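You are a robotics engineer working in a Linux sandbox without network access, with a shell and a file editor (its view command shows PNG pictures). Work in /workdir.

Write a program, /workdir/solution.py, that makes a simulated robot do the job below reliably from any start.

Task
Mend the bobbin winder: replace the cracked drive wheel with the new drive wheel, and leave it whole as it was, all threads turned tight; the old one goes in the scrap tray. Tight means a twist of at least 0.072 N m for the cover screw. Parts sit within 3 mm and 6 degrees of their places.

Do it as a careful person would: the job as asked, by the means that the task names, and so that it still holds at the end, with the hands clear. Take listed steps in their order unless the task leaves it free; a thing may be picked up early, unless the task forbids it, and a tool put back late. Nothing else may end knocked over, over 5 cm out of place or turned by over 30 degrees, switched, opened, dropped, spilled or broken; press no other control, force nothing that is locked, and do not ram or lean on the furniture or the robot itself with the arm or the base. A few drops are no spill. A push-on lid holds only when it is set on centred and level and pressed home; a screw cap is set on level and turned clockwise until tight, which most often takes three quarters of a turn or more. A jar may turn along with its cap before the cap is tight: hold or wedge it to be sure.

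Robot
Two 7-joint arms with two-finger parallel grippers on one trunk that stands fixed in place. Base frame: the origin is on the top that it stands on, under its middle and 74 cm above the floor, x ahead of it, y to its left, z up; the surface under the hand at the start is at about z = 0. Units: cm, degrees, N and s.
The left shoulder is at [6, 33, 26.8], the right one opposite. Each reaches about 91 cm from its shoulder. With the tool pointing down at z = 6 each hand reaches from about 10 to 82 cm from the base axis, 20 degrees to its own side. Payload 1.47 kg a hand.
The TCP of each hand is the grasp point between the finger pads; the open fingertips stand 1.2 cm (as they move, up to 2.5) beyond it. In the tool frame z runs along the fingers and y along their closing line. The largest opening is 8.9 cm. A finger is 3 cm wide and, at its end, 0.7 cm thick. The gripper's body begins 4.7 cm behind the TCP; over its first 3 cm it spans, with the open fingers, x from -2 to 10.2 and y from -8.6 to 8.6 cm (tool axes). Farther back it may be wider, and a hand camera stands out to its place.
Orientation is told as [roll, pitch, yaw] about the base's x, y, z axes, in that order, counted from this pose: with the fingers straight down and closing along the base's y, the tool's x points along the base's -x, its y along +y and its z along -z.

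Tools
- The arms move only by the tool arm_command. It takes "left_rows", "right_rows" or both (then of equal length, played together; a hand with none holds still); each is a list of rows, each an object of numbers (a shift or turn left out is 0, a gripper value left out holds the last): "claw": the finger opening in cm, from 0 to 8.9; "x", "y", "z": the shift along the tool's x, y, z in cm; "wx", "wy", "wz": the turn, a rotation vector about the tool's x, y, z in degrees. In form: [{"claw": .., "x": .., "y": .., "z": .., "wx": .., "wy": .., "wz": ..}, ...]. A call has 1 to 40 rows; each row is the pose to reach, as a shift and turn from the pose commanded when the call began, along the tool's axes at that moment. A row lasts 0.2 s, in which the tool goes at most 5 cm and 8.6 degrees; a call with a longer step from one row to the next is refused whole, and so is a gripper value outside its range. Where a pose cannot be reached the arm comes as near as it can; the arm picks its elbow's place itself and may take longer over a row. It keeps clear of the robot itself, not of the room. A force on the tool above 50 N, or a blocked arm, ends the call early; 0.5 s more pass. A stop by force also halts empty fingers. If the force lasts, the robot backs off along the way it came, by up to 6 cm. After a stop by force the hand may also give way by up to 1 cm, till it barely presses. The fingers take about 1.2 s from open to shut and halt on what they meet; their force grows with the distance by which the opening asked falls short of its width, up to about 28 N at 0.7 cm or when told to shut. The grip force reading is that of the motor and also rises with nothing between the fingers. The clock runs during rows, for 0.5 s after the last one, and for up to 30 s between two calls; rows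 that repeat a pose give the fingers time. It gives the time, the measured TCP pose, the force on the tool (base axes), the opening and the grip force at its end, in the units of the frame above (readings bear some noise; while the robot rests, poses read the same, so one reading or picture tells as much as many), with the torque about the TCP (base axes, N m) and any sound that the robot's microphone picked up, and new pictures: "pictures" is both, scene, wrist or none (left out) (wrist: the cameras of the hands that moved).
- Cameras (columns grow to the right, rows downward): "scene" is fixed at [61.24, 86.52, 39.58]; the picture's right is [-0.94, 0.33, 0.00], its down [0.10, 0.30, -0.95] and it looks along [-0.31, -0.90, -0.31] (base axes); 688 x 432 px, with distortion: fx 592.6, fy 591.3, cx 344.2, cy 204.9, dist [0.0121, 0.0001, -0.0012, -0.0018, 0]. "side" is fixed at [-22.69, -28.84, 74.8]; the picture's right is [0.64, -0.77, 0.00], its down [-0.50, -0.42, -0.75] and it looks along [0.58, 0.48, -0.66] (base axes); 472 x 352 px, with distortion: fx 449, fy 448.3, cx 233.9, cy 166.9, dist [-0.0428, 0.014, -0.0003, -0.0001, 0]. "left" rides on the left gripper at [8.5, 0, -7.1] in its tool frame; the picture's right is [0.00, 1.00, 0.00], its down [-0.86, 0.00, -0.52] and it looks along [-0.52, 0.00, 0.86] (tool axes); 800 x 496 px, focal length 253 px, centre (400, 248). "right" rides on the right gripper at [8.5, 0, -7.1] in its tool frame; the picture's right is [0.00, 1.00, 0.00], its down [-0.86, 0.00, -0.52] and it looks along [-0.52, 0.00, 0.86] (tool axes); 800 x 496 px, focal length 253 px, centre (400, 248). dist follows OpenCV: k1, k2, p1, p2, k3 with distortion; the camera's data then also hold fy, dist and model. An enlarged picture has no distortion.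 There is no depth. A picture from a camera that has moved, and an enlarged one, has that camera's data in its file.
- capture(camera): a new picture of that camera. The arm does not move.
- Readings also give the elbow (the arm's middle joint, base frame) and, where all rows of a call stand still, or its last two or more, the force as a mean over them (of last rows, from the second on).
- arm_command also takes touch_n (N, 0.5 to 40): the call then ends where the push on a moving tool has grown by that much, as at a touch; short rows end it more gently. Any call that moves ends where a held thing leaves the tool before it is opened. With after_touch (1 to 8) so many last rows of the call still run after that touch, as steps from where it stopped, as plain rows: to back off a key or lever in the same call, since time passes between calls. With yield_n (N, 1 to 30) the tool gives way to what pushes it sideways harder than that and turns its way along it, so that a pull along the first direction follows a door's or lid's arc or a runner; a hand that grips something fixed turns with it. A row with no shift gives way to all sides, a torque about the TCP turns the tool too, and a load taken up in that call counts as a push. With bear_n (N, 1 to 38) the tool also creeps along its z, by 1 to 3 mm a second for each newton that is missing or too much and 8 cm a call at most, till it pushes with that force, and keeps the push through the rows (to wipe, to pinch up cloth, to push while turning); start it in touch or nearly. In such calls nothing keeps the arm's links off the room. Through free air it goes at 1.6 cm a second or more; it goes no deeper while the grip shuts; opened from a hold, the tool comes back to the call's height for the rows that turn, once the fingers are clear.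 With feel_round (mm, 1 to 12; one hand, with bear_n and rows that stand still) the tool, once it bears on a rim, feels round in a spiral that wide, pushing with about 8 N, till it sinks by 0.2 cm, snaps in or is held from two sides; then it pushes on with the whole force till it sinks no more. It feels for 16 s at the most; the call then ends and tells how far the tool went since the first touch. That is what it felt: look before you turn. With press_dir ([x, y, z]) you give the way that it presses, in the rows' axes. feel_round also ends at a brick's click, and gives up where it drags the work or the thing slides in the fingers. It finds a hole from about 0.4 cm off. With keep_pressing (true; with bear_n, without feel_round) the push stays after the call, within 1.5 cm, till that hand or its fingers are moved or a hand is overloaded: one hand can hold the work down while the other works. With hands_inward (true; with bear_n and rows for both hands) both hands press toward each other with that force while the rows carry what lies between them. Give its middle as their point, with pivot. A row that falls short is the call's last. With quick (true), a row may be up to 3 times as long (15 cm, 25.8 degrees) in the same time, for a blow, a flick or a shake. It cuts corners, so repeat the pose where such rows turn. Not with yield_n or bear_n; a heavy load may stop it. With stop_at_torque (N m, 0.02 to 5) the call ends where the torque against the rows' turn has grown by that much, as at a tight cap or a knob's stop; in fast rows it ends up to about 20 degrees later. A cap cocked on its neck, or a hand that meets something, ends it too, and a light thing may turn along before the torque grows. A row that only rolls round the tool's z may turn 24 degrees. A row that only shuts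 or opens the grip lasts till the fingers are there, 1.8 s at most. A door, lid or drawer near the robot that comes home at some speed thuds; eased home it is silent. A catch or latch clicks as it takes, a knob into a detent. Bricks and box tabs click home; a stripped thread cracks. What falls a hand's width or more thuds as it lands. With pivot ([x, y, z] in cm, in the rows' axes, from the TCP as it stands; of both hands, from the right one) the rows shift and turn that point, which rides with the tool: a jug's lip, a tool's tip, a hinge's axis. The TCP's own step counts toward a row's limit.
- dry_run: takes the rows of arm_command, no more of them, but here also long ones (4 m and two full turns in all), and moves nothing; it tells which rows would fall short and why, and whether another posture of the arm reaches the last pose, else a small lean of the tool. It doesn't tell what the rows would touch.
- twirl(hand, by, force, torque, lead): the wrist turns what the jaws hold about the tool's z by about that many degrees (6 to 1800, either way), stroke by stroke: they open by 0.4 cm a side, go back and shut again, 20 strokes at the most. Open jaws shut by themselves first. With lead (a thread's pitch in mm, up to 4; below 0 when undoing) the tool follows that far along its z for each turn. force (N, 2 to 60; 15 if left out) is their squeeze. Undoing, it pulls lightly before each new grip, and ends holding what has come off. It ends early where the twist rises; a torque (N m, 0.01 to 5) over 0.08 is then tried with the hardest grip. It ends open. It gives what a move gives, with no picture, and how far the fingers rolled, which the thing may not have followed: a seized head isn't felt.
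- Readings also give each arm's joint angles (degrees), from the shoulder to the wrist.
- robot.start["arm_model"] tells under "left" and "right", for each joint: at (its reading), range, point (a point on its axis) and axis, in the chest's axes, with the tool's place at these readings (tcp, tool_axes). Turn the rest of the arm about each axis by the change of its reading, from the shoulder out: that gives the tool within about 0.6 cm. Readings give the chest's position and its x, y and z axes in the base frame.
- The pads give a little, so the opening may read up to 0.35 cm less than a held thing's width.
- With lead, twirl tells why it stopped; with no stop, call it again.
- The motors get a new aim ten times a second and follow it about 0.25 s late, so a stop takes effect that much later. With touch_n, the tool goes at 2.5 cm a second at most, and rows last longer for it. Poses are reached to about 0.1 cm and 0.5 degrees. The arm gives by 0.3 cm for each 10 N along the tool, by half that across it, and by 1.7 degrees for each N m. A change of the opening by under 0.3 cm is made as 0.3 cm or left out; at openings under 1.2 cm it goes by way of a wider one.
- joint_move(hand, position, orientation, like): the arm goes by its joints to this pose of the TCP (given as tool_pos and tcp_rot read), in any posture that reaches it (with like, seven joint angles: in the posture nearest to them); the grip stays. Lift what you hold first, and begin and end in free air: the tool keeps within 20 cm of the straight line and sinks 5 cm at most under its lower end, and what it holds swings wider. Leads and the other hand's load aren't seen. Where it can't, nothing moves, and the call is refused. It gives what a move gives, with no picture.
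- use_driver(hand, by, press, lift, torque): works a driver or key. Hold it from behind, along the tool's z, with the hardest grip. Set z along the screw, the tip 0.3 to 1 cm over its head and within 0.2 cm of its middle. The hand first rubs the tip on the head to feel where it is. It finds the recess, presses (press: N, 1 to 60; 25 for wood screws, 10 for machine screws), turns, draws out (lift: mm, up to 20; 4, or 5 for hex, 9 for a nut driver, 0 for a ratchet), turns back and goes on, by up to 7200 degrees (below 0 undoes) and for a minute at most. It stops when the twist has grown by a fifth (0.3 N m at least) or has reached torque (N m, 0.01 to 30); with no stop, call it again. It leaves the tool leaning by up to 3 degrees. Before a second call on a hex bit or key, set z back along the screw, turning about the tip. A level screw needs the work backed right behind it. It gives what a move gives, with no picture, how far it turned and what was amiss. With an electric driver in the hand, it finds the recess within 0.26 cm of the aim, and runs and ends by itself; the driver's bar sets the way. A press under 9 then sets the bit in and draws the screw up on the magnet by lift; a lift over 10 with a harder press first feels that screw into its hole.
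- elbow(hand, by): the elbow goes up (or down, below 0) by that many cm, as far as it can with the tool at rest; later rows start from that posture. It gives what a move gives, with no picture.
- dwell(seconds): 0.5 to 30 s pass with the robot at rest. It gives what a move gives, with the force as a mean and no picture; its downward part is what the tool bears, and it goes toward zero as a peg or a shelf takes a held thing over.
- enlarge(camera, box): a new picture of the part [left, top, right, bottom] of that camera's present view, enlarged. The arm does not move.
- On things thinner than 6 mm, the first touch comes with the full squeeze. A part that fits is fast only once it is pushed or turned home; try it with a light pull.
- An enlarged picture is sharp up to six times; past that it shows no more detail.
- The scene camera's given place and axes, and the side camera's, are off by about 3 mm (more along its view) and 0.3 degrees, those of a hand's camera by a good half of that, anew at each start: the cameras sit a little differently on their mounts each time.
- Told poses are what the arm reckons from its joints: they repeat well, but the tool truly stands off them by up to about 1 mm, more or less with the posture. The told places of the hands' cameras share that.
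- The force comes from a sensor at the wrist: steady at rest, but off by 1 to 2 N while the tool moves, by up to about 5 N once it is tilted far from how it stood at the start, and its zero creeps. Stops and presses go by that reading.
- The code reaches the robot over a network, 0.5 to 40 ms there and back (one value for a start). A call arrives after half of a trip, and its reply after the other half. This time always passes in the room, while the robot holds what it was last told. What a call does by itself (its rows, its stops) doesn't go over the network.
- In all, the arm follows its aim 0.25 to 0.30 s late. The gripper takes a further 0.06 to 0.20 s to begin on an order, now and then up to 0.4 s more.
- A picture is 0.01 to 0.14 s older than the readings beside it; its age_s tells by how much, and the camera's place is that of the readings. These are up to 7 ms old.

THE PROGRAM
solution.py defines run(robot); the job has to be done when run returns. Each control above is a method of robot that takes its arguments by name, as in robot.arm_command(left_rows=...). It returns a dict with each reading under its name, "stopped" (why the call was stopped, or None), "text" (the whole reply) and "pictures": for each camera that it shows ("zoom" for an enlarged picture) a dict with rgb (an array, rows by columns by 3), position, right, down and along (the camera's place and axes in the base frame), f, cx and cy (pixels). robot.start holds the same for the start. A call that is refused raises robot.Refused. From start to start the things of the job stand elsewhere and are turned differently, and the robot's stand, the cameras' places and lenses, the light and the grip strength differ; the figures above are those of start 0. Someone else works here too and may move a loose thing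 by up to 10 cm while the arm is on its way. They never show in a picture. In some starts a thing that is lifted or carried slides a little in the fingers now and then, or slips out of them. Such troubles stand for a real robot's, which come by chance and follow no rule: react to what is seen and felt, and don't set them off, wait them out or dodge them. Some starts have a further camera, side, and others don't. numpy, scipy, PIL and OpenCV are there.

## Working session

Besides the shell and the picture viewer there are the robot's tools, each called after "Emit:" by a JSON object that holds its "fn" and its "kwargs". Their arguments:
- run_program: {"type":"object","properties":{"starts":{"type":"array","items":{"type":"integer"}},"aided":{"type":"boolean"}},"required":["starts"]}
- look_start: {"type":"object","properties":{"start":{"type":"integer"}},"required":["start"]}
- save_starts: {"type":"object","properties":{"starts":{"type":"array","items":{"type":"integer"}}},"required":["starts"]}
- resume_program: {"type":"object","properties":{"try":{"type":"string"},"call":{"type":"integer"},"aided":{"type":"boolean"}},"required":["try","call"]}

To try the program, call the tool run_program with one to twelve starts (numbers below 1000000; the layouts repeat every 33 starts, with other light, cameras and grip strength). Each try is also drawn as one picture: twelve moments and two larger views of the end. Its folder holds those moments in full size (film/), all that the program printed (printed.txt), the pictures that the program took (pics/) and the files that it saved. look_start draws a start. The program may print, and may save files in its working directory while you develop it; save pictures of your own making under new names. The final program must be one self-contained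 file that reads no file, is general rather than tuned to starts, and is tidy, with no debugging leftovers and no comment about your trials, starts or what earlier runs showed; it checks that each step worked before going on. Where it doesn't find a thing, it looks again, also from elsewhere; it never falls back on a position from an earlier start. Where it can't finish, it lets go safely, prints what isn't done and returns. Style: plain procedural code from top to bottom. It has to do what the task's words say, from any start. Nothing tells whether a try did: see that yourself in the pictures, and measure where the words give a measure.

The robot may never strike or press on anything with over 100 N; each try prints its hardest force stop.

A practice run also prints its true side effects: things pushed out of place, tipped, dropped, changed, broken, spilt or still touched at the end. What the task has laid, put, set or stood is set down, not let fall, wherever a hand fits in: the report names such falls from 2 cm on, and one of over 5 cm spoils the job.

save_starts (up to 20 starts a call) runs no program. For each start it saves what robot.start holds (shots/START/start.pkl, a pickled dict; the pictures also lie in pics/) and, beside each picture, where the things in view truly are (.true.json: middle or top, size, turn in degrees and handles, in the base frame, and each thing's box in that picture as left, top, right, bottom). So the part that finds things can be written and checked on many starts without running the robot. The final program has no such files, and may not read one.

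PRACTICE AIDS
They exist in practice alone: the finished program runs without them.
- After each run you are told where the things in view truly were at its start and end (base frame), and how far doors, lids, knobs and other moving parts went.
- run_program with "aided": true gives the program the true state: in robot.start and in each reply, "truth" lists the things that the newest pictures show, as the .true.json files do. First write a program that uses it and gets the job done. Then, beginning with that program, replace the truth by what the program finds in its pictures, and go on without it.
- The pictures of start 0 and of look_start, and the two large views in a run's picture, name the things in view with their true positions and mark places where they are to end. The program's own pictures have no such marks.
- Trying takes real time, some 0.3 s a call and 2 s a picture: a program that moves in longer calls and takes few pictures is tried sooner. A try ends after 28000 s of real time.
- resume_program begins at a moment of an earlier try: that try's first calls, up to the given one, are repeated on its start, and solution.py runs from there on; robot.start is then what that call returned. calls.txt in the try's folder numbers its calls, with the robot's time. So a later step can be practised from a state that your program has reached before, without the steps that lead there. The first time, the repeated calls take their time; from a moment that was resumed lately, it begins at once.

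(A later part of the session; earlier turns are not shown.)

```bash
cd /workdir && cat src/p2.py
```

```text
# ---------------------------------------------------------------- finding things by colour

def camera(picture, change=0):
    """The camera of a picture; the right one is corrected by what is known of its mount."""
    offset = (mount + change) * (picture['hand'] == 'right')
    u, _, vt = np.linalg.svd(np.column_stack([picture['right'], picture['down'], picture['along']]))
    axes = u @ vt
    return dict(eye=picture['position'] + axes @ offset[:3], axes=axes @ turn(offset[3:]), f=picture['f'],
                middle=np.array([picture['cx'], picture['cy']]) - 0.5, size=picture['rgb'].shape[1::-1])


def project(cam, points):
    d = (points - cam['eye']) @ cam['axes']
    return cam['middle'] + cam['f'] * d[..., :2] / np.maximum(d[..., 2:], 1e-3)


def sample(image, pixels, border=cv2.BORDER_REPLICATE):
    flat = np.clip(pixels, -9, 9999).astype(np.float32).reshape(len(pixels), -1, 2)
    values = cv2.remap(image, flat, None, cv2.INTER_LINEAR, borderMode=border)
    return values.reshape(pixels.shape[:-1] + image.shape[2:])


def colours(picture):
    """How much each pixel is of each named colour, judged against the green of the table."""
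    if 'colours' not in picture:
        r, g, b = np.log(cv2.GaussianBlur(picture['rgb'].astype(np.float32), (0, 0), 0.8) + 3).transpose(2, 0, 1)
        u, v = r - g, b - g
        counts, us, vs = np.histogram2d(u[g > 3.5], v[g > 3.5], 40, [[-0.44, -0.04]] * 2)
        counts = cv2.GaussianBlur(counts, (0, 0), 1.5)
        peaks = (counts == cv2.dilate(counts, np.ones((7, 7)))) * counts
        i, j = np.unravel_index((peaks * us[:-1, None] ** 4 * vs[:-1] ** 2).argmax(), counts.shape)
        u, v = u - np.float32(us[i] + 0.005), v - np.float32(vs[j] + 0.005)
        off = np.hypot(u, v)
        light = g - (np.median(g[off < 0.04]) if (off < 0.04).any() else np.median(g))

        def above(x, limit, soft):
            return np.clip((x - limit) / soft + 0.5, 0, 1)
        picture['colours'] = {
            'table': above(-off, -0.085, 0.06),
            'dark': above(-light, 0.45, 0.4) * above(-u, -0.4, 0.1),
            'cream': above(-np.hypot(u - 0.2, v - 0.04), -0.1, 0.06) * above(light, -0.1, 0.3),
            'grey': above(-np.hypot(u - 0.12, v - 0.17), -0.11, 0.06),
            'red': above(u, 0.5, 0.2) * above(v, -0.16, 0.1),
            'wood': above(u, 0.34, 0.1) * above(-v, 0.05, 0.08) * above(v, -0.65, 0.2),
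            'yellow': above(-v, 0.35, 0.2) * above(-u, -0.5, 0.1)}
    return picture['colours']


def grid(middle, reach, step):
    """Places on the table within a square around the middle."""
    line = np.arange(-round(reach / step), round(reach / step) + 1) * step
    x, y = np.meshgrid(middle[0] + line, middle[1] + line, indexing='ij')
    return np.dstack([x, y, 0 * x])


def plan(pictures, kind, places):
    """How much each place shows a colour in any of the pictures, or with 'not', in none."""
    found = np.max([sample(colours(picture)[kind.split()[-1]], project(camera(picture), places), cv2.BORDER_CONSTANT)
                    for picture in pictures], axis=0)
    return 1 - found if kind.startswith('not') else found


def box_distance(local, middle, half):
    d = np.abs(local[..., :2] - middle) - half
    return np.linalg.norm(np.maximum(d, 0), axis=-1) + np.minimum(d.max(-1), 0)


def search(pictures, name, middle, reach):
    """The best match of a thing's colour patches near the middle, as (score, pose)."""
    size = max(np.hypot(*np.abs(mid) + half) + far for _, _, mid, half, _, far in SIGNS[name])
    step = float(np.clip(size / 26, 0.2, 1.0))
    places, stamp = grid(middle, reach + size, step), grid(ROUND, size, step)
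    maps = [plan(pictures, kind, places + z * UP) for kind, z, *_ in SIGNS[name]]
    near = np.hypot(places[..., 0] - middle[0], places[..., 1] - middle[1]) < reach
    best = -1.0, None
    for yaw in HEADINGS[name]:
        score = near.astype(np.float32)
        for found, (_, _, mid, half, inner, outer) in zip(maps, SIGNS[name]):
            d = box_distance(stamp @ spin(yaw), mid, half)
            patch = np.clip(np.minimum(d - inner, outer - d) / step + 0.5, 0, 1).astype(np.float32)
            score *= cv2.filter2D(found, -1, patch / patch.sum())
        k = np.unravel_index(score.argmax(), score.shape)
        if score[k] > best[0]:
            best = float(score[k]), (places[k], spin(yaw))
    return best


def strays(picture, name):
    """The places where a picture shows something unknown of about this thing's size, the likeliest first."""
    def meet(pixels, z):
        rays = np.c_[(pixels - cam['middle']) / cam['f'], np.ones(len(pixels))] @ cam['axes'].T
        return cam['eye'] + rays * (z - cam['eye'][2]) / np.minimum(rays[:, 2:], -0.1)
    cam, own, found = camera(picture), family(name), []
    for kind, floor in FLOORS:
        mask = np.uint8(colours(picture)[kind][::2, ::2] < 0.5)
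        for z in floor + np.r_[[-0.2] * bool(floor), 0.5:12]:
            gap = room(meet(2 * np.c_[columns, rows], z), own)
            mask[rows, columns] = gap > 0.3 if z > floor else gap < 0
        _, _, stats, middles = cv2.connectedComponentsWithStats(mask)
        for count, at in zip(stats[1:, cv2.CC_STAT_AREA], meet(2 * middles[1:], floor + 0.6)):
            area = count * (2 * (at - cam['eye']) @ cam['axes'][:, 2] / cam['f']) ** 2
            misfit = abs(np.log(area / np.sort(size_of(name))[1:].prod() / 0.7))
            if misfit < 1.4:
                found.append((misfit + span(at, pose_of(name)[0]) / 15, at_height(at, floor)))
    return [at for _, at in sorted(found, key=lambda stray: stray[0])]


# ---------------------------------------------------------------- measuring things by their edges

def outline(solid, eye):
    """Points on a solid's edges, with the edges' directions."""
    points, along = [np.zeros((0, 3))], [np.zeros((0, 3))]
    for r, z, n in solid.get('rings', ()):
        a = np.linspace(0, 2 * np.pi, n, endpoint=False)
        points.append(np.c_[r * np.cos(a), r * np.sin(a), np.full(n, z)])
        along.append(np.c_[-np.sin(a), np.cos(a), np.zeros(n)])
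    ex, ey, _ = (eye - solid['at']) @ solid['axes']
    for r, z0, z1, n in solid.get('sides', ()):
        for side in (-1, 1):
            a = np.arctan2(ey, ex) + side * np.arccos(r / max(r, np.hypot(ex, ey)))
            points.append(np.c_[np.full(n, r * np.cos(a)), np.full(n, r * np.sin(a)), np.linspace(z0, z1, n)])
            along.append(np.tile(UP, (n, 1)))
    if solid.get('edges'):
        (x0, y0, z0), (x1, y1, z1) = solid['low'], solid['high']
        corners = [(x0, y0), (x1, y0), (x1, y1), (x0, y1)]
        for i, corner in enumerate(corners):
            for a, b, n in (((*corners[i - 1], z1), (*corner, z1), 30 if i % 2 else 24),
                            ((*corners[i - 1], z0), (*corner, z0), 14), ((*corner, z0), (*corner, z1), 5)):
                points.append(np.linspace(a, b, n + 2)[1:-1])
                along.append(np.tile(unit(np.subtract(b, a)), (n, 1)))
    return solid['at'] + np.vstack(points) @ solid['axes'].T, np.vstack(along) @ solid['axes'].T


def solids_of(names, changes=()):
    return [solid for name in names if name in SHAPE for solid in SHAPE[name](*pose_of(name, changes))]


def outlines(names, eye, changes=()):
    """The edge points of these things, with their directions and the name of the thing for each."""
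    parts = [(*outline(solid, eye), name) for name in names for solid in solids_of([name], changes)]
    points, along, owners = zip(*parts)
    return np.vstack(points), np.vstack(along), np.repeat(owners, [len(part) for part in points])


def inside(solid, points):
    q = (points - solid['at']) @ solid['axes']
    if 'profile' in solid:
        r, z = solid['profile'].T
        return np.hypot(q[..., 0], q[..., 1]) < np.interp(q[..., 2], z, r, 0, 0) - 0.004
    low, high, wall = solid['low'], solid['high'], solid['wall']
    within = np.all((q > low + 0.004) & (q < high - 0.004), axis=-1)
    within[within] = np.any((q[within] < low + (wall, wall, 0)) | (q[within] > high - wall), axis=-1)
    return within


def visible(solids, points, cam):
    depths = np.r_[np.arange(0.03, 1, 0.04), np.arange(1, 4, 0.08), np.arange(4, 18, 0.25)]
    rays = points[:, None] + unit(cam['eye'] - points)[:, None] * depths[:, None]
    pixels = project(cam, points)
    clear = np.all((pixels > 4) & (pixels < np.array(cam['size']) - 5), axis=1)
    for solid in solids:
        clear[clear] = ~inside(solid, rays[clear]).any(1)
    return clear


def tone(picture):
    """The smoothed picture, with its dark parts brought up. Also notes how grainy it is."""
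    if 'tone' not in picture:
        smooth = cv2.GaussianBlur(np.sqrt(picture['rgb'].astype(np.float32) / 255 + 0.01), (0, 0), 0.9)
        picture['tone'] = smooth
        picture['grain'] = float(np.median(np.linalg.norm(smooth[2::5, ::5] - smooth[:-2:5, ::5], axis=-1)) / 2)
    return picture['tone']


def nearest_edges(picture, pixels, tangents, reach):
    """For each pixel, how far across its edge the picture has one, and how clear that one is."""
    normals = tangents @ [[0, 1], [-1, 0]]
    d = np.arange(-reach - 1, reach + 1.01, 0.5)
    line = pixels[:, None, None] + d[:, None, None] * normals[:, None, None]
    values = sample(tone(picture), line + np.array([[-2], [0], [2]]) * tangents[:, None, None]).mean(2)
    d, slope = d[3:-3], np.linalg.norm(values[:, 4:] - values[:, :-4], axis=-1) / 2
    before, here, after = slope[:, :-2], slope[:, 1:-1], slope[:, 2:]
    peak = (here >= before) & (here > after)
    k = np.arange(len(pixels)), np.argmax(peak * np.sqrt(here) * np.exp(-0.8 * (d / reach) ** 2), axis=1)
    shift = 0.25 * (after[k] - before[k]) / (np.abs(2 * here[k] - before[k] - after[k]) + 1e-9)
    clearness = peak[k] * np.clip((here[k] - picture['grain']) / 0.016, 0, 1) ** 2
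    return d[k[1]] + np.clip(shift, -0.25, 0.25), clearness, normals


def motions(name, points, owners, cam, changes):
    """How the edge points move, as the camera sees them, with each of a thing's six freedoms."""
    if name == 'mount':
        origin, frame, share = cam['eye'], cam['axes'], -1
    else:
        origin, frame = pose_of(name, changes)[0], pose_of(where[name][0], changes)[1]
        share = np.isin(owners, family(name))[:, None]
    return ([share * axis + 0 * points for axis in frame.T]
            + [share * np.cross(np.radians(axis), points - origin) for axis in frame.T])


def fit(pictures, slacks, start=ZERO, reaches=(0.35, 0.2, 0.12, 0.07, 0.04)):
    """Adjust the poses of things until their edges lie on those of the pictures.

    slacks tells for each thing how far it may be off in shift and turn; start is a first shift for
    the first of them. Returns the changes, and for each thing the share of its edges that was found.
    """
    names = [name for name in slacks if name != 'mount']
    prior = (np.concatenate(list(slacks.values())) + 1e-4) ** -2
    x = np.r_[start, np.zeros(len(prior) - 3)]
    changes = dict(zip(slacks, x.reshape(-1, 6)))
    for reach in reaches:
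        solids, rows = solids_of(where, changes), []
        for picture in pictures:
            cam = camera(picture, changes.get('mount', 0))
            points, along, owners = outlines(names, cam['eye'], changes)
            clear = visible(solids + picture['fingers'], points, cam)
            if clear.sum() < 10:
                return changes, dict.fromkeys(names + ['all'], 0.0)
            points, along, owners = points[clear], along[clear], owners[clear]
            pixels = project(cam, points)
            tangents = unit(project(cam, points + 0.01 * along) - pixels + 1e-9)
            window = max(3, round(reach * cam['f'] / np.linalg.norm(points.mean(0) - cam['eye'])))
            gap, weight, normals = nearest_edges(picture, pixels, tangents, window)
            moves = np.array([move for name in slacks for move in motions(name, points, owners, cam, changes)])
            slopes = ((project(cam, points + 1e-3 * moves) - pixels) * normals).sum(-1).T / 1e-3
            rows.append((slopes, gap, weight, owners))
        slopes, gaps, weights, owners = map(np.concatenate, zip(*rows))
        step = 0 * x
        for scale in np.geomspace(window, max(0.8, window / 5), 6):
            w = weights / (1 + ((gaps - slopes @ step) / scale) ** 2) ** 2 / (4 * scale ** 2)
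            step = np.linalg.solve(slopes.T @ (slopes * w[:, None]) + np.diag(prior), slopes.T @ (w * gaps) - prior * x)
        x += step
    found = (weights > 0.03) & (np.abs(gaps - slopes @ step) < 1.5)
    shares = {name: found[owners == name].sum() / max(12, np.sum(owners == name)) for name in names}
    return changes, dict(shares, all=found.sum() / max(40, len(found)))


def best_shift(picture, name, shifts, changes=(), blur=0.0):
    """The shift that lays a thing's edges best on the picture's, and by what factor it stands out."""
    cam = camera(picture)
    points, along, _ = outlines([name], cam['eye'], changes)
    clear = visible(solids_of([name, where[name][0]], changes), points, cam)
    if clear.sum() < 10:
        return ZERO, 0.0
    points, along = points[clear], along[clear]
    across = unit(project(cam, points + 0.01 * along) - project(cam, points)) @ [[0, 1], [-1, 0]]
    across *= max(1.0, blur * cam['f'] / np.linalg.norm(points[0] - cam['eye']))
    pixels = project(cam, points + shifts[:, None])
    slopes = np.linalg.norm(sample(tone(picture), pixels + across) - sample(tone(picture), pixels - across), axis=-1)
    scores = np.sqrt(slopes).mean(1)
    return shifts[scores.argmax()], scores.max() / np.median(scores)


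def adopt(changes):
    for name, change in changes.items():
        if name == 'mount':
            mount[:] += change
        else:
            support, at, axes = where[name]
            where[name] = support, at + change[:3], turn(change[3:]) @ axes
```

```bash
cd /workdir && cat src/p3.py
```

```text
# ---------------------------------------------------------------- room for the hands

def hand_points(opening):
    """Points all over the fingers, and points all over the rest of a hand, in the tool frame."""
    def fill(*boxes):
        lines = [[np.linspace(a, b, int((b - a) / 1.5) + 2) for a, b in box] for box in boxes]
        return np.vstack([np.stack(np.meshgrid(*axes), -1).reshape(-1, 3) for axes in lines])
    y = opening / 2
    tips = fill([(-1.5, 1.5), (-y - 0.9, y + 0.9), (-1, fingertip(opening))], [(-2, 2), (-y - 3.5, y + 3.5), (-4.7, -2)])
    palm_and_camera = fill([(-2.5, 2.5), (-7, 7), (-7.7, -4.7)], [(2, 11.4), (-2.6, 2.6), (-10.2, -5.8)])
    wrist = [spin(angle) @ [5.5, 0, z] for angle in range(0, 360, 20) for z in (-8, -11, -14, -17, -21, -25)]
    return tips, np.vstack([palm_and_camera, wrist])


def room(points, but=()):
    """How far each point is from the things on the table, the named ones left out."""
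    least = np.full(points.shape[:-1], 99.0)
    for name in where:
        if name in BULK and name not in (*but, *lost, *family('hand')):
            at, axes = pose_of(name)
            local = (points - at) @ axes
            for middle, half, height in BULK[name]:
                over = np.maximum(local[..., 2] - height, -local[..., 2] - 1)
                if name == 'leaflet':
                    over = np.maximum(over, 0.5 * local[..., 2] - 0.866 * local[..., 1])
                least = np.minimum(least, np.maximum(box_distance(local, middle, half), over))
    return least


def carried(points, poses):
    return np.array([at + points @ axes.T for at, axes in poses])


def has_room(pose, opening, working_on):
    """Whether a hand fits at this pose; its fingers may come close to what they work on."""
    tips, body = (carried(points, [pose]) for points in hand_points(opening))
    near = [name for name in family(working_on) if name != 'body']
    return room(tips + 0.3 * UP, near).min() > 0.3 and min(room(body).min(), body[..., 2].min()) > 0.8


def free_spots(radius):
    """Empty places on the table for a thing of this radius, the handiest first."""
    spindle = pose_of('winder')[0]
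    places = grid(spindle, 44, 1.0)
    green = plan(views, 'table', places)
    for name in where:
        if where[name][0] == 'table' and name in GRIP:
            green[np.linalg.norm(places - pose_of(name)[0], axis=-1) < 4] = 1
    margin = np.minimum(cv2.distanceTransform(np.uint8(green > 0.4), cv2.DIST_L2, 5), room(places)) - radius
    out = np.linalg.norm(places - BASE['right'], axis=-1)
    cost = (np.linalg.norm(places - spindle, axis=-1) + 3 * np.maximum(7 - margin, 0)
            + 3 * np.maximum(np.abs(out - 40) - 13, 0) + 3 * np.maximum(24 - np.linalg.norm(places, axis=-1), 0)
            + 3 * np.maximum(30 - np.linalg.norm(places - BASE['left'], axis=-1), 0))
    spots = []
    for k in np.argsort(cost, axis=None):
        spot = places.reshape(-1, 3)[k]
        if margin.flat[k] > 2.5 and all(span(spot, other) > 6 for other in spots):
            spots.append(spot)
            if len(spots) == 8:
                break
    return spots


# ---------------------------------------------------------------- moving the hands

def call(control, **arguments):
    try:
        now.update(getattr(now['robot'], control)(**arguments))
    except now['robot'].Refused as reason:
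        raise Mishap(f'the robot refuses: {reason}') from None


def force(hand='right'):
    return np.array(now[hand + '_ft_force'], float)


def steps(start, poses, shift=4.8, swing=8.4):
    """The poses, with more between them so that no step is too long."""
    out = []
    for at, axes in poses:
        line, w = at - start[0], rotvec(start[1].T @ axes)
        n = int(np.ceil(max(1, np.linalg.norm(line) / shift, np.linalg.norm(w) / swing)))
        out += [(start[0] + line * k / n, start[1] @ turn(w * k / n)) for k in range(1, n + 1)]
        start = at, axes
    return out


def as_rows(hand, poses, claw=None):
    rows, w = [], ZERO
    for pose in poses:
        shift, axes = compose(inverse(aim[hand]), pose)
        short = rotvec(axes)
        w = min(short, short - 360 * unit(short + 1e-12), key=lambda v: np.linalg.norm(v - w))
        rows.append(dict(zip(('x', 'y', 'z', 'wx', 'wy', 'wz'), np.round(np.r_[shift, w], 4).tolist())))
        if claw is not None:
            rows[-1]['claw'] = float(claw)
    return rows


def reachable(*legs):
    """Whether the arms can follow these legs one after another; each is a hand and its poses."""
    stages = [dict(aim)]
    for hand, poses in legs:
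        stages += [{**stages[-1], hand: pose} for pose in poses]
    rows = {hand + '_rows': as_rows(hand, [stage[hand] for stage in stages[1:]]) for hand, _ in legs}
    try:
        return 'every row is in reach' in now['robot'].dry_run(**rows)['text']
    except now['robot'].Refused:
        return False


def play(hand, poses, claw=None, **options):
    """Move a hand through the poses. Returns why it was stopped, if it was."""
    for k in range(0, len(poses), 40):
        part = poses[k:k + 40]
        call('arm_command', **{hand + '_rows': as_rows(hand, part, claw)}, **options)
        stopped = now['stopped']
        if not stopped and 'bear_n' not in options and np.linalg.norm(tool_pose(hand)[0] - part[-1][0]) > 1.6:
            stopped = 'the arm fell short'
        follow_aim(hand, part, stopped, 'bear_n' in options)
        name = in_hand()
        if name and hand == 'right' and (now['right_width'] < 0.6 * now['held width'] or SLIPPED in str(stopped)):
            lose(name)
            raise Mishap(f'the {name} slipped out of the fingers')
        if stopped:
            return stopped
    return None


def follow_aim(hand, poses, stopped, pressed):
    """Keep track of the commanded pose, from which the next rows will count."""
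    at, axes = tool_pose(hand)
    if stopped:
        line = steps(aim[hand], poses, 0.05, 0.5)
        poses = [min(line, key=lambda p: np.linalg.norm(p[0] - at) + 4 * np.linalg.norm(p[1] - axes))]
    off, twist = at - poses[-1][0], rotvec(poses[-1][1].T @ axes)
    if pressed:
        share = 1.0
    elif np.linalg.norm(force(hand)) > 2.5 and not stopped:
        share = 0.0
    elif np.linalg.norm(off) > 0.25 or np.linalg.norm(twist) > 1.2:
        share = 1.0
    else:
        share = 0.0 if stopped else 0.25
    aim[hand] = poses[-1][0] + share * off, poses[-1][1] @ turn(share * twist)


def move(pose, hand='right', shift=4.8, **options):
    """Move a hand along a straight line. Where the right arm falls short, it goes on with a lower elbow."""
    for _ in range(4):
        stopped = play(hand, steps(aim[hand], [pose], shift), **options)
        if stopped or hand == 'left' or aim[hand][0][2] < pose[0][2] + 0.3 or now['right_elbow'][2] < 38:
            break
        call('elbow', hand=hand, by=-4)
    return stopped


def set_claw(opening, hand='right'):
    play(hand, [aim[hand]], opening)


def press(hand, push):
    """Lower a hand onto what is close under it, and on until it pushes with this force. Returns whether it does."""
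    wanted = force(hand)[2] + push
    move(raised(aim[hand], -2.1), hand, 0.25, touch_n=4)
    for _ in range(10):
        missing = wanted - force(hand)[2]
        if missing < 1.5 or move(raised(aim[hand], -min(0.4, 0.025 * missing)), hand, 0.08):
            break
    return wanted - force(hand)[2] < 5


def roll_at(hand, at, yaw):
    """The wrist's roll: 0 when the camera faces away from the arm's base."""
    return wrap(yaw - heading(at - BASE[hand]) - 180)


def present_roll(hand):
    joint = now[hand + '_joint angles'][6] * (1 if hand == 'left' else -1)
    return joint + wrap(roll_at(hand, aim[hand][0], yaw_of(aim[hand][1])) - joint)


def route(hand, goal, then=()):
    """A way to the goal, round the arm's base and just high enough to clear everything.

    Gives None where the arm could not follow that way, and then these further poses.
    """
    def polar(at, axes):
        return np.r_[heading(at - BASE[hand]), span(at, BASE[hand]), roll_at(hand, at, yaw_of(axes)),
                     rotvec(spin(-yaw_of(axes)) @ axes @ DOWN)]
    first, last = polar(*aim[hand]), polar(*goal)
    first[2] = present_roll(hand)
    knots = [first, last]
    if abs(last[2] - first[2]) > 30 or span(aim[hand][0], goal[0]) > 12:
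        knots[1:1] = [np.r_[min(knot[0], 68), max(knot[1], 24), knot[2:]]    # wide of the trunk and the arm's base
                      for knot in knots if knot[0] > 72 or knot[1] < 22]
    arc = [first]
    for a, b in zip(knots, knots[1:]):
        d = b - a
        n = max(1, np.hypot(np.radians(d[0]) * max(a[1], b[1]), d[1]) / 5.5,
                np.hypot(d[0] + d[2], np.linalg.norm(d[3:])) / 20)
        arc += list(np.linspace(a, b, int(np.ceil(n)) + 1)[1:])
    arc = [(BASE[hand] + spin(v[0])[:, 0] * v[1], spin(v[0] + v[2] + 180) @ turn(v[3:]) @ DOWN) for v in arc]
    points = np.vstack(hand_points(now[hand + '_width']))
    if hand == 'right' and in_hand():
        at, axes = tool_pose()
        points = np.vstack([points, (outlines([in_hand()], at)[0][::3] - at) @ axes, where[in_hand()][1]])
    ends = aim[hand][0][2], goal[0][2]
    for lowest in np.arange(min(ends), max(*ends, 44) + 1):
        way = [raised(pose, z) for pose, z in zip(arc, np.linspace(*np.maximum(ends, lowest), len(arc)))]
        swept = carried(points, steps(way[0], way, 2.5, 20))
        if swept[..., 2].min() > 0.8 and room(swept).min() > (2.0 if len(way) > 2 else 0.8):
            rise, descent = [way[0]] * 2 * bool(lowest > ends[0]), [way[-1], goal] * bool(lowest > ends[1])
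            way = rise + way[1:] + descent
            return way if reachable((hand, way + list(then))) else None
    return None


def travel(goals, hand='right', claw=None):
    """Take a hand through free air to the first of these poses that it can reach."""
    for goal in goals:
        way = route(hand, goal)
        if way:
            stopped = play(hand, steps(aim[hand], way, 6, 21), claw, quick=True)
            if stopped:
                raise Mishap(f'the {hand} hand was stopped on its way: {stopped}')
            if now[hand + '_elbow'][2] < 46 and goal[0][2] > 7:
                call('elbow', hand=hand, by=30)
            return goal
    raise Mishap(f'the {hand} hand cannot get there')


def make_reachable(pose):
    """Lower the right elbow until the hand can go straight on to this pose."""
    for _ in range(6):
        if reachable(('right', [pose])):
            return
        if now['right_elbow'][2] > 38:
            call('elbow', hand='right', by=-4)
    raise Mishap('the right arm cannot reach down there')


def stances(at, leans=(0,), yaws=range(0, 360, 20), most=165):
    """Pairs of yaw and lean for the right hand at a place, the easiest first."""
    def effort(stance):
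        roll = roll_at('right', at, stance[0])
        return abs(roll) + 0.6 * abs(roll - present_roll('right')) + 25 * abs(stance[1])
    return sorted(((yaw, lean) for yaw in yaws for lean in leans if abs(roll_at('right', at, yaw)) < most), key=effort)


def pick(options, complaint):
    """The first of the options; after each mishap in this step, the next one, as far as they go."""
    first = list(itertools.islice(options, now['mishaps'] + 1))
    if not first:
        raise Cramped(complaint)
    return first[-1]


def choose(options, goal, opening, working_on, rise):
    """An option whose goal has room for the right hand and can be reached from above. For a lying thing, the first."""
    poses = ((option, goal(*option)) for option in options)
    good = (option for option, pose in poses
            if has_room(pose, opening, working_on) and route('right', raised(pose, rise), [pose]))
    return pick(itertools.islice(good, 1 if is_lying(working_on) else None), f'the hand cannot get at the {working_on}')
```

```bash
cd /workdir && sed -n 1,430p src/p4.py
```

```text
# ---------------------------------------------------------------- looking

def wide_view(hand='right'):
    call('capture', camera=hand)
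    return dict(now['pictures'][hand], hand=hand, fingers=fingers(*tool_pose()))


def zoom(points, margin):
    """An enlarged picture of these points and what is round them, from the right hand's camera."""
    eye, axes = compose(tool_pose(), (LENS_PLACE, LENS_AXES))
    points = np.vstack([points + margin * side * axis for axis in axes.T[:2] for side in (-1, 1)])
    size = np.array([800, 496])
    pixels = np.clip(project(dict(eye=eye, axes=axes, f=253.0, middle=size / 2), points), 0, size)
    low, high = pixels.min(0), pixels.max(0)
    half = size / 2 * max(1 / 5, *(high - low) / size)
    middle = np.clip((low + high) / 2, half, size - half)
    call('enlarge', camera='right', box=np.round(np.r_[middle - half, middle + half]).astype(int).tolist())
    return dict(now['pictures']['zoom'], hand='right', fingers=fingers(*tool_pose()))


def close_up(names, margin=0.8):
    return zoom(outlines([name for name in names if name != 'body'], tool_pose()[0])[0], margin)


def slacks_of(name):
    """How far a thing, and each part on it, may be off the pose that is noted for it."""
    level = (0.4, 0.4, 0.02, 0, 0, 3 * (name in ('winder', 'stand', 'cover')))
    slacks = {name: level if tilt_of(pose_of(name)[1]) < 2 else (0.4, 0.4, 0.04, 2, 2, 5)}
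    for part in family(name)[1:]:
        lean = 2 * (part == 'driver')
        loose = (0.04, 0.04, 0.2 if part in SCREWS else 0.03, lean, lean, 0.5 * (part == 'cover'))
        slacks[part] = FIXED if part == 'body' else loose
    return slacks


def best_fit(picture, slacks, starts, enough=GOOD_MATCH):
    """Fit from one first shift after another, until the edges match well. Returns the share and the changes."""
    best = -1.0, None
    for start in starts:
        changes, shares = fit([picture], slacks, np.array(start, float))
        if shares['all'] > best[0]:
            best = shares['all'], changes
        if best[0] > enough:
            break
    return best


def measure(name, **looser):
    """Measure a thing and the parts on it, if it is about where it is thought to be."""
    slacks = dict(slacks_of(name), **looser)
    share, changes = best_fit(close_up(slacks), slacks, NUDGES)
    if share > FAIR_MATCH:
        adopt(changes)
    return share > FAIR_MATCH


def spot(name, pictures, middle, reach):
    """Find a thing by its colours, near the middle."""
    score, pose = max((search([picture], name, middle, reach) for picture in pictures), key=lambda hit: hit[0])
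    if score > 0.2:
        attach(name, 'table', pose)
    return score > 0.2


def recognise(name, at):
    """Look closely whether a thing lies about this place, in any of the ways that it can."""
    def guess(axes):
        attach(name, 'table', resting(name, at, axes))
        shift, score = best_shift(picture, name, grid(ROUND, size / 3, size / 24).reshape(-1, 3), blur=size / 32)
        return score, pose_of(name)[0] + shift, axes
    size, before, found = size_of(name).max(), where[name], []
    picture = zoom(at + 0.6 * UP, 0.9 * size)
    for rest in RESTS[name]:
        yaws = range(0, 360, 8) if name == 'cover' or rest[1] % 180 else [0]
        for _, *pose in sorted((guess(spin(yaw) @ turn(rest)) for yaw in yaws), key=lambda hit: -hit[0])[:2]:
            for slack, doubt in (((0.02, 0, 0), 0.0), ((0.3, 6, 6), 0.1)):      # lying flat, or propped on something
                attach(name, 'table', pose)
                changes, shares = fit([picture], {name: (0.5, 0.5, *slack, 6)}, ZERO, np.geomspace(size / 12, 0.04, 6))
                adopt(changes)
                found.append((shares['all'] - doubt, where[name]))
    share, where[name] = max(found + [(GOOD_MATCH, before)], key=lambda hit: hit[0])
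    return share > GOOD_MATCH


def find(name, reach):
    """Look for a thing from where the hand is."""
    if name not in RESTS:
        return spot(name, [wide_view()], pose_of(name)[0], reach)
    if not any(recognise(name, at) for at in strays(wide_view(), name)[:4]):
        return False
    lost.discard(name)
    if span(pose_of(name)[0], pose_of('winder')[0]) < 0.4:
        attach(name, 'winder')
    return True


def locate(name):
    """Measure a thing from where the hand is, or else look around for it."""
    if name in SHAPE and measure(name):
        return True
    return find(name, 16) and (name not in SHAPE or measure(name))


def lookout(azimuth, out, roll=0.0, height=40.0, hand='right'):
    return BASE[hand] + spin(azimuth)[:, 0] * out + height * UP, attitude(azimuth + 180 + roll, 12)


def hunt(name):
    """Look for a thing from high up: first around its last place, then all over the table."""
    at = pose_of(name)[0]
    azimuth, out = heading(at - BASE['right']), np.clip(span(at, BASE['right']), 26, 60)
    nearby = [(azimuth, out, roll, 28) for roll in (0, -80, 80)]
    for view in nearby + LOOKOUTS:
        if route('right', lookout(*view)):
            travel([lookout(*view)], claw=None if in_hand() else 8.8)
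            if find(name, 25 if view in nearby else 60):
                return True
    return False


def is_known(name):
    """Whether it is known where a thing is, after looking for it if it was lost."""
    return name not in lost or find(name, 16) or hunt(name)


def approach(target, goal, options, opening, rise, back=0.0):
    """Choose how to get at the target, go over it and measure it. Returns the chosen option."""
    for _ in range(5):
        option = choose(options(), goal, opening, target, rise)
        before, (at, axes) = pose_of(target)[0], raised(goal(*option), rise)
        arm = at + back * spin(yaw_of(axes))[:, 0] - before
        travel(((before + spin(angle) @ arm, spin(angle) @ axes) for angle in (0, 45, -45, 90, -90, 135, -135)),
               claw=None if in_hand() else opening)
        if not locate(target):
            if not hunt(target):
                raise Mishap(f'the {target} is nowhere to be seen')
        elif span(before, pose_of(target)[0]) < 1.2 and has_room(goal(*option), opening, target):
            return option
    raise Mishap(f'cannot get a good look at the {target}')


def check_hold():
    """Measure how the held thing sits in the fingers."""
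    name = in_hand()
    picture, yaw = close_up([name], 2.0 if name == 'driver' else 1.0), 1.5 * (name == 'cover' or slant() < -45)
    depth = BULK[name][0][2] - GRIP[name][1]
    shifts = [(x, 0, z) for x in (0, 0.4, -0.4) for z in (0, -0.3, 0.3, -0.6, 0.6, 1.0, 1.4, 1.9, 2.5) if z < depth]
    share, changes = best_fit(picture, {name: (0.6, 0.15, 1.5, 0.7, 6, yaw)}, shifts, 0.88)
    if name != 'driver':
        firm = best_fit(picture, {name: (0.2, 0.15, 0.03, 0.7, 1.5, yaw)}, [ZERO])
        share, changes = firm if firm[0] > share - 0.06 else (share, changes)
    if share < (GOOD_MATCH if name == 'driver' else FAIR_MATCH):
        raise Mishap(f'cannot see how the {name} sits in the fingers')
    adopt(changes)


def hangs(name):
    """Look whether a screw hangs in its hole in the cover. If not, note it as stuck beside the hole, or as lost."""
    where[name] = HUNG[name]
    picture = close_up([name])
    shift, _ = best_shift(picture, name, grid(ROUND, 1.2, 0.03).reshape(-1, 3))
    share, changes = best_fit(picture, {name: (0.2, 0.2, 0.05, 3, 3, 0)}, [shift @ pose_of('cover')[1], ZERO])
    adopt(changes)
    if share < FAIR_MATCH:
        lose(name)
    elif span(changes[name], ZERO) > 0.4:
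        attach(name, 'table')
    return where[name][0] == 'cover'


def survey():
    """Find everything on the table, and move the left hand out of the way."""
    for hand in BASE:
        aim[hand] = tool_pose(hand)
        move(raised(aim[hand], max(0, 34 - aim[hand][0][2])), hand)
    azimuth = max(-42, heading(aim['left'][0] - BASE['left']))
    travel((lookout(azimuth, out, hand='left') for out in (32, 36, 28)), 'left')
    views[:] = [wide_view('left')]
    wanted = ['winder', 'tray', 'stand', 'new wheel']
    for view in LOOKOUTS:
        if wanted and route('right', lookout(*view)):
            travel([lookout(*view)])
            views.append(wide_view())
            wanted = [name for name in wanted if not spot(name, views[-2:], (28, -10), 50)]
    if wanted:
        raise Mishap('cannot see the ' + ' or the '.join(wanted))
    find_leaflet()
    where['driver'] = 'stand', SEAT['driver'] * UP, LEVEL
    where['body'] = 'winder', ZERO, LEVEL
    for name in ('old wheel', 'cover', 'collar', 'bobbin'):
        where[name] = 'winder', SEAT[name] * UP, LEVEL
    for name, x in SCREWS.items():
        where[name] = 'winder', np.array([x, 0, HEAD_TIGHT]), LEVEL
    rest_left()


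def find_leaflet():
    """Find the leaflet; the wall runs close behind it, along the table like the screwdriver's stand."""
    first = [dict(now['robot'].start['pictures'][hand], hand=hand) for hand in BASE]
    score, (at, axes) = search(views + first, 'leaflet', (30, -10), 50)
    if score < 0.15:
        raise Mishap('cannot see where the leaflet stands')
    attach('leaflet', 'table', (at, axes))
    along = spin(square_to('stand', heading(axes[:, 0])))
    corners = [at + axes @ [x, 19.3, 0] for x in (-21, 21)]
    attach('wall', 'table', (max(corners, key=lambda corner: corner @ along[:, 1]), along))


def rest_left():
    """Take the left hand to where it is least in the way."""
    def crowding(pose):
        return sum(max(0, 33 - span(pose[0], pose_of(name)[0])) for name in ('winder', 'tray', 'new wheel'))
    rests = [lookout(azimuth, out, 0, 42, 'left') for out in (44, 37, 30) for azimuth in range(-50, 61, 10)]
    travel(sorted((pose for pose in rests if has_room(pose, 12, 'winder')), key=crowding), 'left', 0)


def calibrate():
    """Learn how the right camera sits on its mount, by looking at the winder from three sides."""
    def goal(yaw, lean):
        return at_height(pose_of('winder')[0], 18), attitude(yaw, lean)
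    middle, _ = approach('winder', goal, lambda: stances(pose_of('winder')[0]), 8.8, 0)
    pictures = [close_up(family('winder'))]
    for side in (1, -1):
        travel(goal(middle + side * angle, 0) for angle in (115, 90, 60, 30, 0))
        pictures.append(close_up(family('winder')))
    fit_mount(pictures)


def fit_mount(pictures):
    """Shift the camera so that these pictures agree on the winder's place, then refine by all their edges."""
    slacks, starts = slacks_of('winder'), sorted(grid(ROUND, 1.0, 0.5).reshape(-1, 3), key=np.linalg.norm)
    seen = np.array([best_fit(picture, slacks, starts, 0.8)[1]['winder'][:3] for picture in pictures])
    axes = np.array([camera(picture)['axes'] for picture in pictures])
    shift = np.linalg.lstsq(np.vstack(axes - axes.mean(0)), np.hstack(seen.mean(0) - seen), rcond=0.2)[0]
    adopt({'mount': np.r_[shift, ZERO], 'winder': np.r_[(seen + axes @ shift).mean(0) * (1, 1, 0), ZERO]})
    changes, shares = fit(pictures, dict(slacks, mount=np.full(6, 0.2)))
    if shares['all'] < GOOD_MATCH:
        raise Mishap('the winder does not look the same from all sides')
    adopt(changes)


# ---------------------------------------------------------------- taking and putting

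def upright(axes):
    """The lean of these axes, without their yaw."""
    return axes @ spin(-heading(axes[:, 0]))


def yaws_on(name, *angles):
    """Yaws of the hand at these angles to a thing's length, either way round."""
    return [heading(pose_of(name)[1][:, 0]) + half + angle for half in (0, 180) for angle in angles]


def square_to(name, yaw):
    return min(yaws_on(name, 0), key=lambda other: abs(wrap(other - yaw)))


def opening_for(name):
    return GRIP[name][2] + 3 * ('wheel' in name and is_lying(name))


def grasp_options(name):
    """The stances in which a thing can be gripped. A lying one is best taken with the camera toward its top."""
    support, (at, axes) = where[name][0], pose_of(name)
    if name == 'cover' and abs(axes[2, 0]) < 0.7:
        return stances(at, (0,), yaws_on(name, 0), 180 if support == 'table' else 165)
    if is_lying(name):
        return stances(at) if tilt_of(axes) > 165 else [(heading(way * axes[:, 2]), 0) for way in (-1, 1)]
    if support == 'stand':
        return stances(at, (0,), yaws_on(name, 0, 90))
    if support == 'winder':
        return stances(at, (0,), yaws_on(support, 0, -25, 25)) if 'wheel' in name else stances(at)
    return stances(at, (0, -12, 12, -22, 22, -32, -40))


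def grasp_pose(name, yaw, lean=0.0):
    """Where the tool has to be to grip a thing. A lying one is gripped near its top, or else on the camera's side."""
    at, axes = pose_of(name)
    if name == 'cover' or is_lying(name):
        yaw = min((option[0] for option in grasp_options(name)), key=lambda other: abs(wrap(other - yaw)))
    if is_lying(name):
        low, high = bounds(name, spin(-yaw) @ axes)
        length, width, _ = high - low
        aside = 1.05 * length if name in SCREWS else max(0, length / 2 - 2.6)
        way = 1 if (spin(-yaw) @ axes)[0, 2] > 0.5 else -1
        tips = at_height((low + high) / 2, max(low[2] + 0.1, high[2] - 3))
        return at + spin(yaw) @ (tips + (way * aside, 0, fingertip(width))), attitude(yaw)
    width, height, _ = GRIP[name]
    tool = upright(axes) @ attitude(yaw, lean)
    point = np.array([-0.7 * np.sign(lean), 0, fingertip(width)])
    return at + axes[:, 2] * (height + 0.8 * abs(np.sin(np.radians(lean)))) - tool @ point, tool


def carry_pose(at, yaw):
    """The tool's pose that brings the held thing upright to this place."""
    return compose((at, spin(yaw)), inverse(where[in_hand()][1:]))


def put_pose(place, yaw, lean):
    """The tool's pose in which the held thing, or else a finger beside it, comes down on this place."""
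    (_, offset, axes), tool = where[in_hand()], attitude(yaw, lean)
    at = resting(in_hand(), place, tool @ axes)[0] - tool @ offset
    return at_height(at, max(at[2], place[2] - min(hand_points(now['held width'])[0] @ tool[2]))), tool


def grip(name, pose):
    """Come down round a thing from above and take hold of it."""
    at, axes = pose_of(name)
    width = size_of(name, pose[1].T @ axes)[1] if is_lying(name) else GRIP[name][0]
    over = at[2] + bounds(name, axes)[1][2] + 0.6 + fingertip(width) - pose[0][2]
    travel([raised(pose, over + 2.5)], claw=opening_for(name))
    make_reachable(pose)
    if (move(raised(pose, over)) or move(pose, shift=0.5, touch_n=5)) and aim['right'][0][2] > pose[0][2] + 0.25:
        raise Mishap(f'the fingers met something on the way to the {name}')
    set_claw(0)
    now['held width'] = now['right_width']
    if now['held width'] < 0.3:
        lose(name)
    if abs(now['held width'] - width) > 0.25 + 0.08 * width:
        raise Mishap(f'the fingers did not close on the {name}')
    twist = yaw_of(axes.T @ tool_pose()[1])
    twisted[name] = twisted.get(name, 0) + twist
    attach(name, 'hand', (at, axes if name == 'cover' and is_lying(name) else axes @ spin(twist)))


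def let_go(name, support, pose):
    """Open the fingers, draw them off, and look whether the thing has stayed where it was put."""
    attach(name, support, pose)
    set_claw(max(GRIP[name][2], now['held width'] + 1.1))
    move(raised(aim['right'], BULK[name][0][2] - GRIP[name][1] + 4.5))
    if tilt_of(pose[1]) > 0.1 and support == 'table':
        lose(name)
    elif best_fit(close_up([name]), {name: (0.4, 0.4, 0.2, 2, 2, 3 * (name == 'cover'))}, NUDGES)[0] < FAIR_MATCH:
        raise Mishap(f'the {name} has not stayed where it was put')


def drag(name):
    """Draw a thing that cannot be gripped into the open, with the shut fingers pressed on its top."""
    def top():
        at, axes = pose_of(name)
        low, high = bounds(name, axes)
        return at + at_height((low + high) / 2 + 3.5 * (name == 'driver') * axes[:, 2], high[2])

    def goal(yaw, lean, sideways):
        tool = spin(yaw) @ turn([sideways, lean, 0]) @ DOWN
        return top() - tool @ [-1.3 * np.sign(lean), -0.5 * np.sign(sideways), fingertip(0)], tool

    def options():
        return [(*stance, sideways) for sideways in (0, -15, 15, -28, 28)
                for stance in stances(top(), (0, -22) if sideways else (0, -1, 1, -22, 22), range(0, 360, 30))]

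    def openness(way):
        places = top() + np.linspace(0.2, 1, 5)[:, None] * way
        return np.minimum(room(places, family(name)), np.linalg.norm(places - BASE['right'], axis=1) - 8).sum()
    pose = goal(*approach(name, goal, options, 0, 6.0))
    travel([raised(pose, 1.2)])
    move(raised(pose, -0.6), shift=0.2, touch_n=4)
    ways = sorted((6 * spin(angle)[:, 0] for angle in range(0, 360, 20)), key=openness, reverse=True)
    ends = ((aim['right'][0] + way - 0.15 * UP, pose[1]) for way in ways)
    move(next((end for end in ends if has_room(end, 0, name) and reachable(('right', [end]))), pose), shift=0.4, touch_n=15)
    move(raised(aim['right'], 6))
    lose(name)


def take(name):
    """Pick a thing up from wherever it is, unless something else turns out to be needed first."""
    def goal(yaw, lean):
        return grasp_pose(name, yaw, lean)
    if not is_known(name):
        raise Mishap(f'the {name} is nowhere to be seen')
    support = where[name][0]
    target = support if support in ('winder', 'stand') else name
    try:
        option = approach(target, goal, lambda: grasp_options(name), opening_for(name),
                          8.0 if size_of(name).max() > 4 else 6.5)
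    except Cramped:
        if target != name:
            raise
        return drag(name)
    if target == 'cover' and not is_lying(name) and not all([hangs(part) for part in family(name)[1:]]):
        return
    pose, grasp = pose_of(name), goal(*option)
    grip(name, grasp)
    clear = {'winder': SPINDLE_TIP, 'stand': STAND_TOP}.get(support, pose[0][2] + 1.0) + 1.2
    if move(raised(aim['right'], clear - pose[0][2]), shift=0.5, touch_n=12):
        now['stuck'] = name
        move(grasp)
        let_go(name, support, pose)
        raise Mishap(f'the {name} does not come free')
    if name == 'cover':
        where.update(HUNG)
        lost.difference_update(SCREWS)


def set_down(name, pose, support, floor):
    travel([raised(pose, 2.2)])
    make_reachable(raised(pose, -0.3))
    move(raised(pose, -0.5), shift=0.25, touch_n=3)
    at, axes = pose_of(name)
    askew = tilt_of(axes) > 5 and support == 'table'
    let_go(name, support, (at, axes) if askew else (at_height(at, floor), spin(heading(axes[:, 0]))))


def park(name, away=0.0):
    """Set the held thing down on a free part of the table, as nearly upright as the hand can lean.

    One that cannot stand is laid down. One that lies the wrong way round in the fingers is turned for a better grip.
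    """
    wanted = -slant() if slant() < 45 else 0
    if name in (*SCREWS, 'driver'):
        wanted = 0 if 45 < abs(slant()) < 135 else 90
    leans = sorted({min(wanted, most) for most in (90, 78, 70, 64, 56)}, reverse=True)
    spots = [at for at in free_spots(max(2.2, 0.55 * size_of(name).max())) if span(at, pose_of(name)[0]) >= away]
    options = [(at, yaw, lean) for lean in leans for at in spots for yaw, _ in stances(at)[:5 if abs(slant()) < 8 else 12]
               if slant() < 45 or abs(roll_at('right', at, yaw)) > 60]
    option = choose(options, put_pose, GRIP[name][2], name, 5.0)
    set_down(name, put_pose(*option), 'table', 0.0)


def scrap(name):
    """Lay the held thing in the middle of the scrap tray."""
    def goal(yaw, lean):
        return put_pose(at_height(pose_of('tray')[0], TRAY_FLOOR), yaw, lean)
    option = approach('tray', goal, lambda: stances(pose_of('tray')[0], (0, -12, 12, -22, 22)), GRIP[name][2], 14.0)
    set_down(name, goal(*option), 'tray', TRAY_FLOOR)


def feel_in(goal, slack):
    """Lower the held thing to within the slack of its goal; where it catches, feel round for the way on."""
    for _ in range(3):
```

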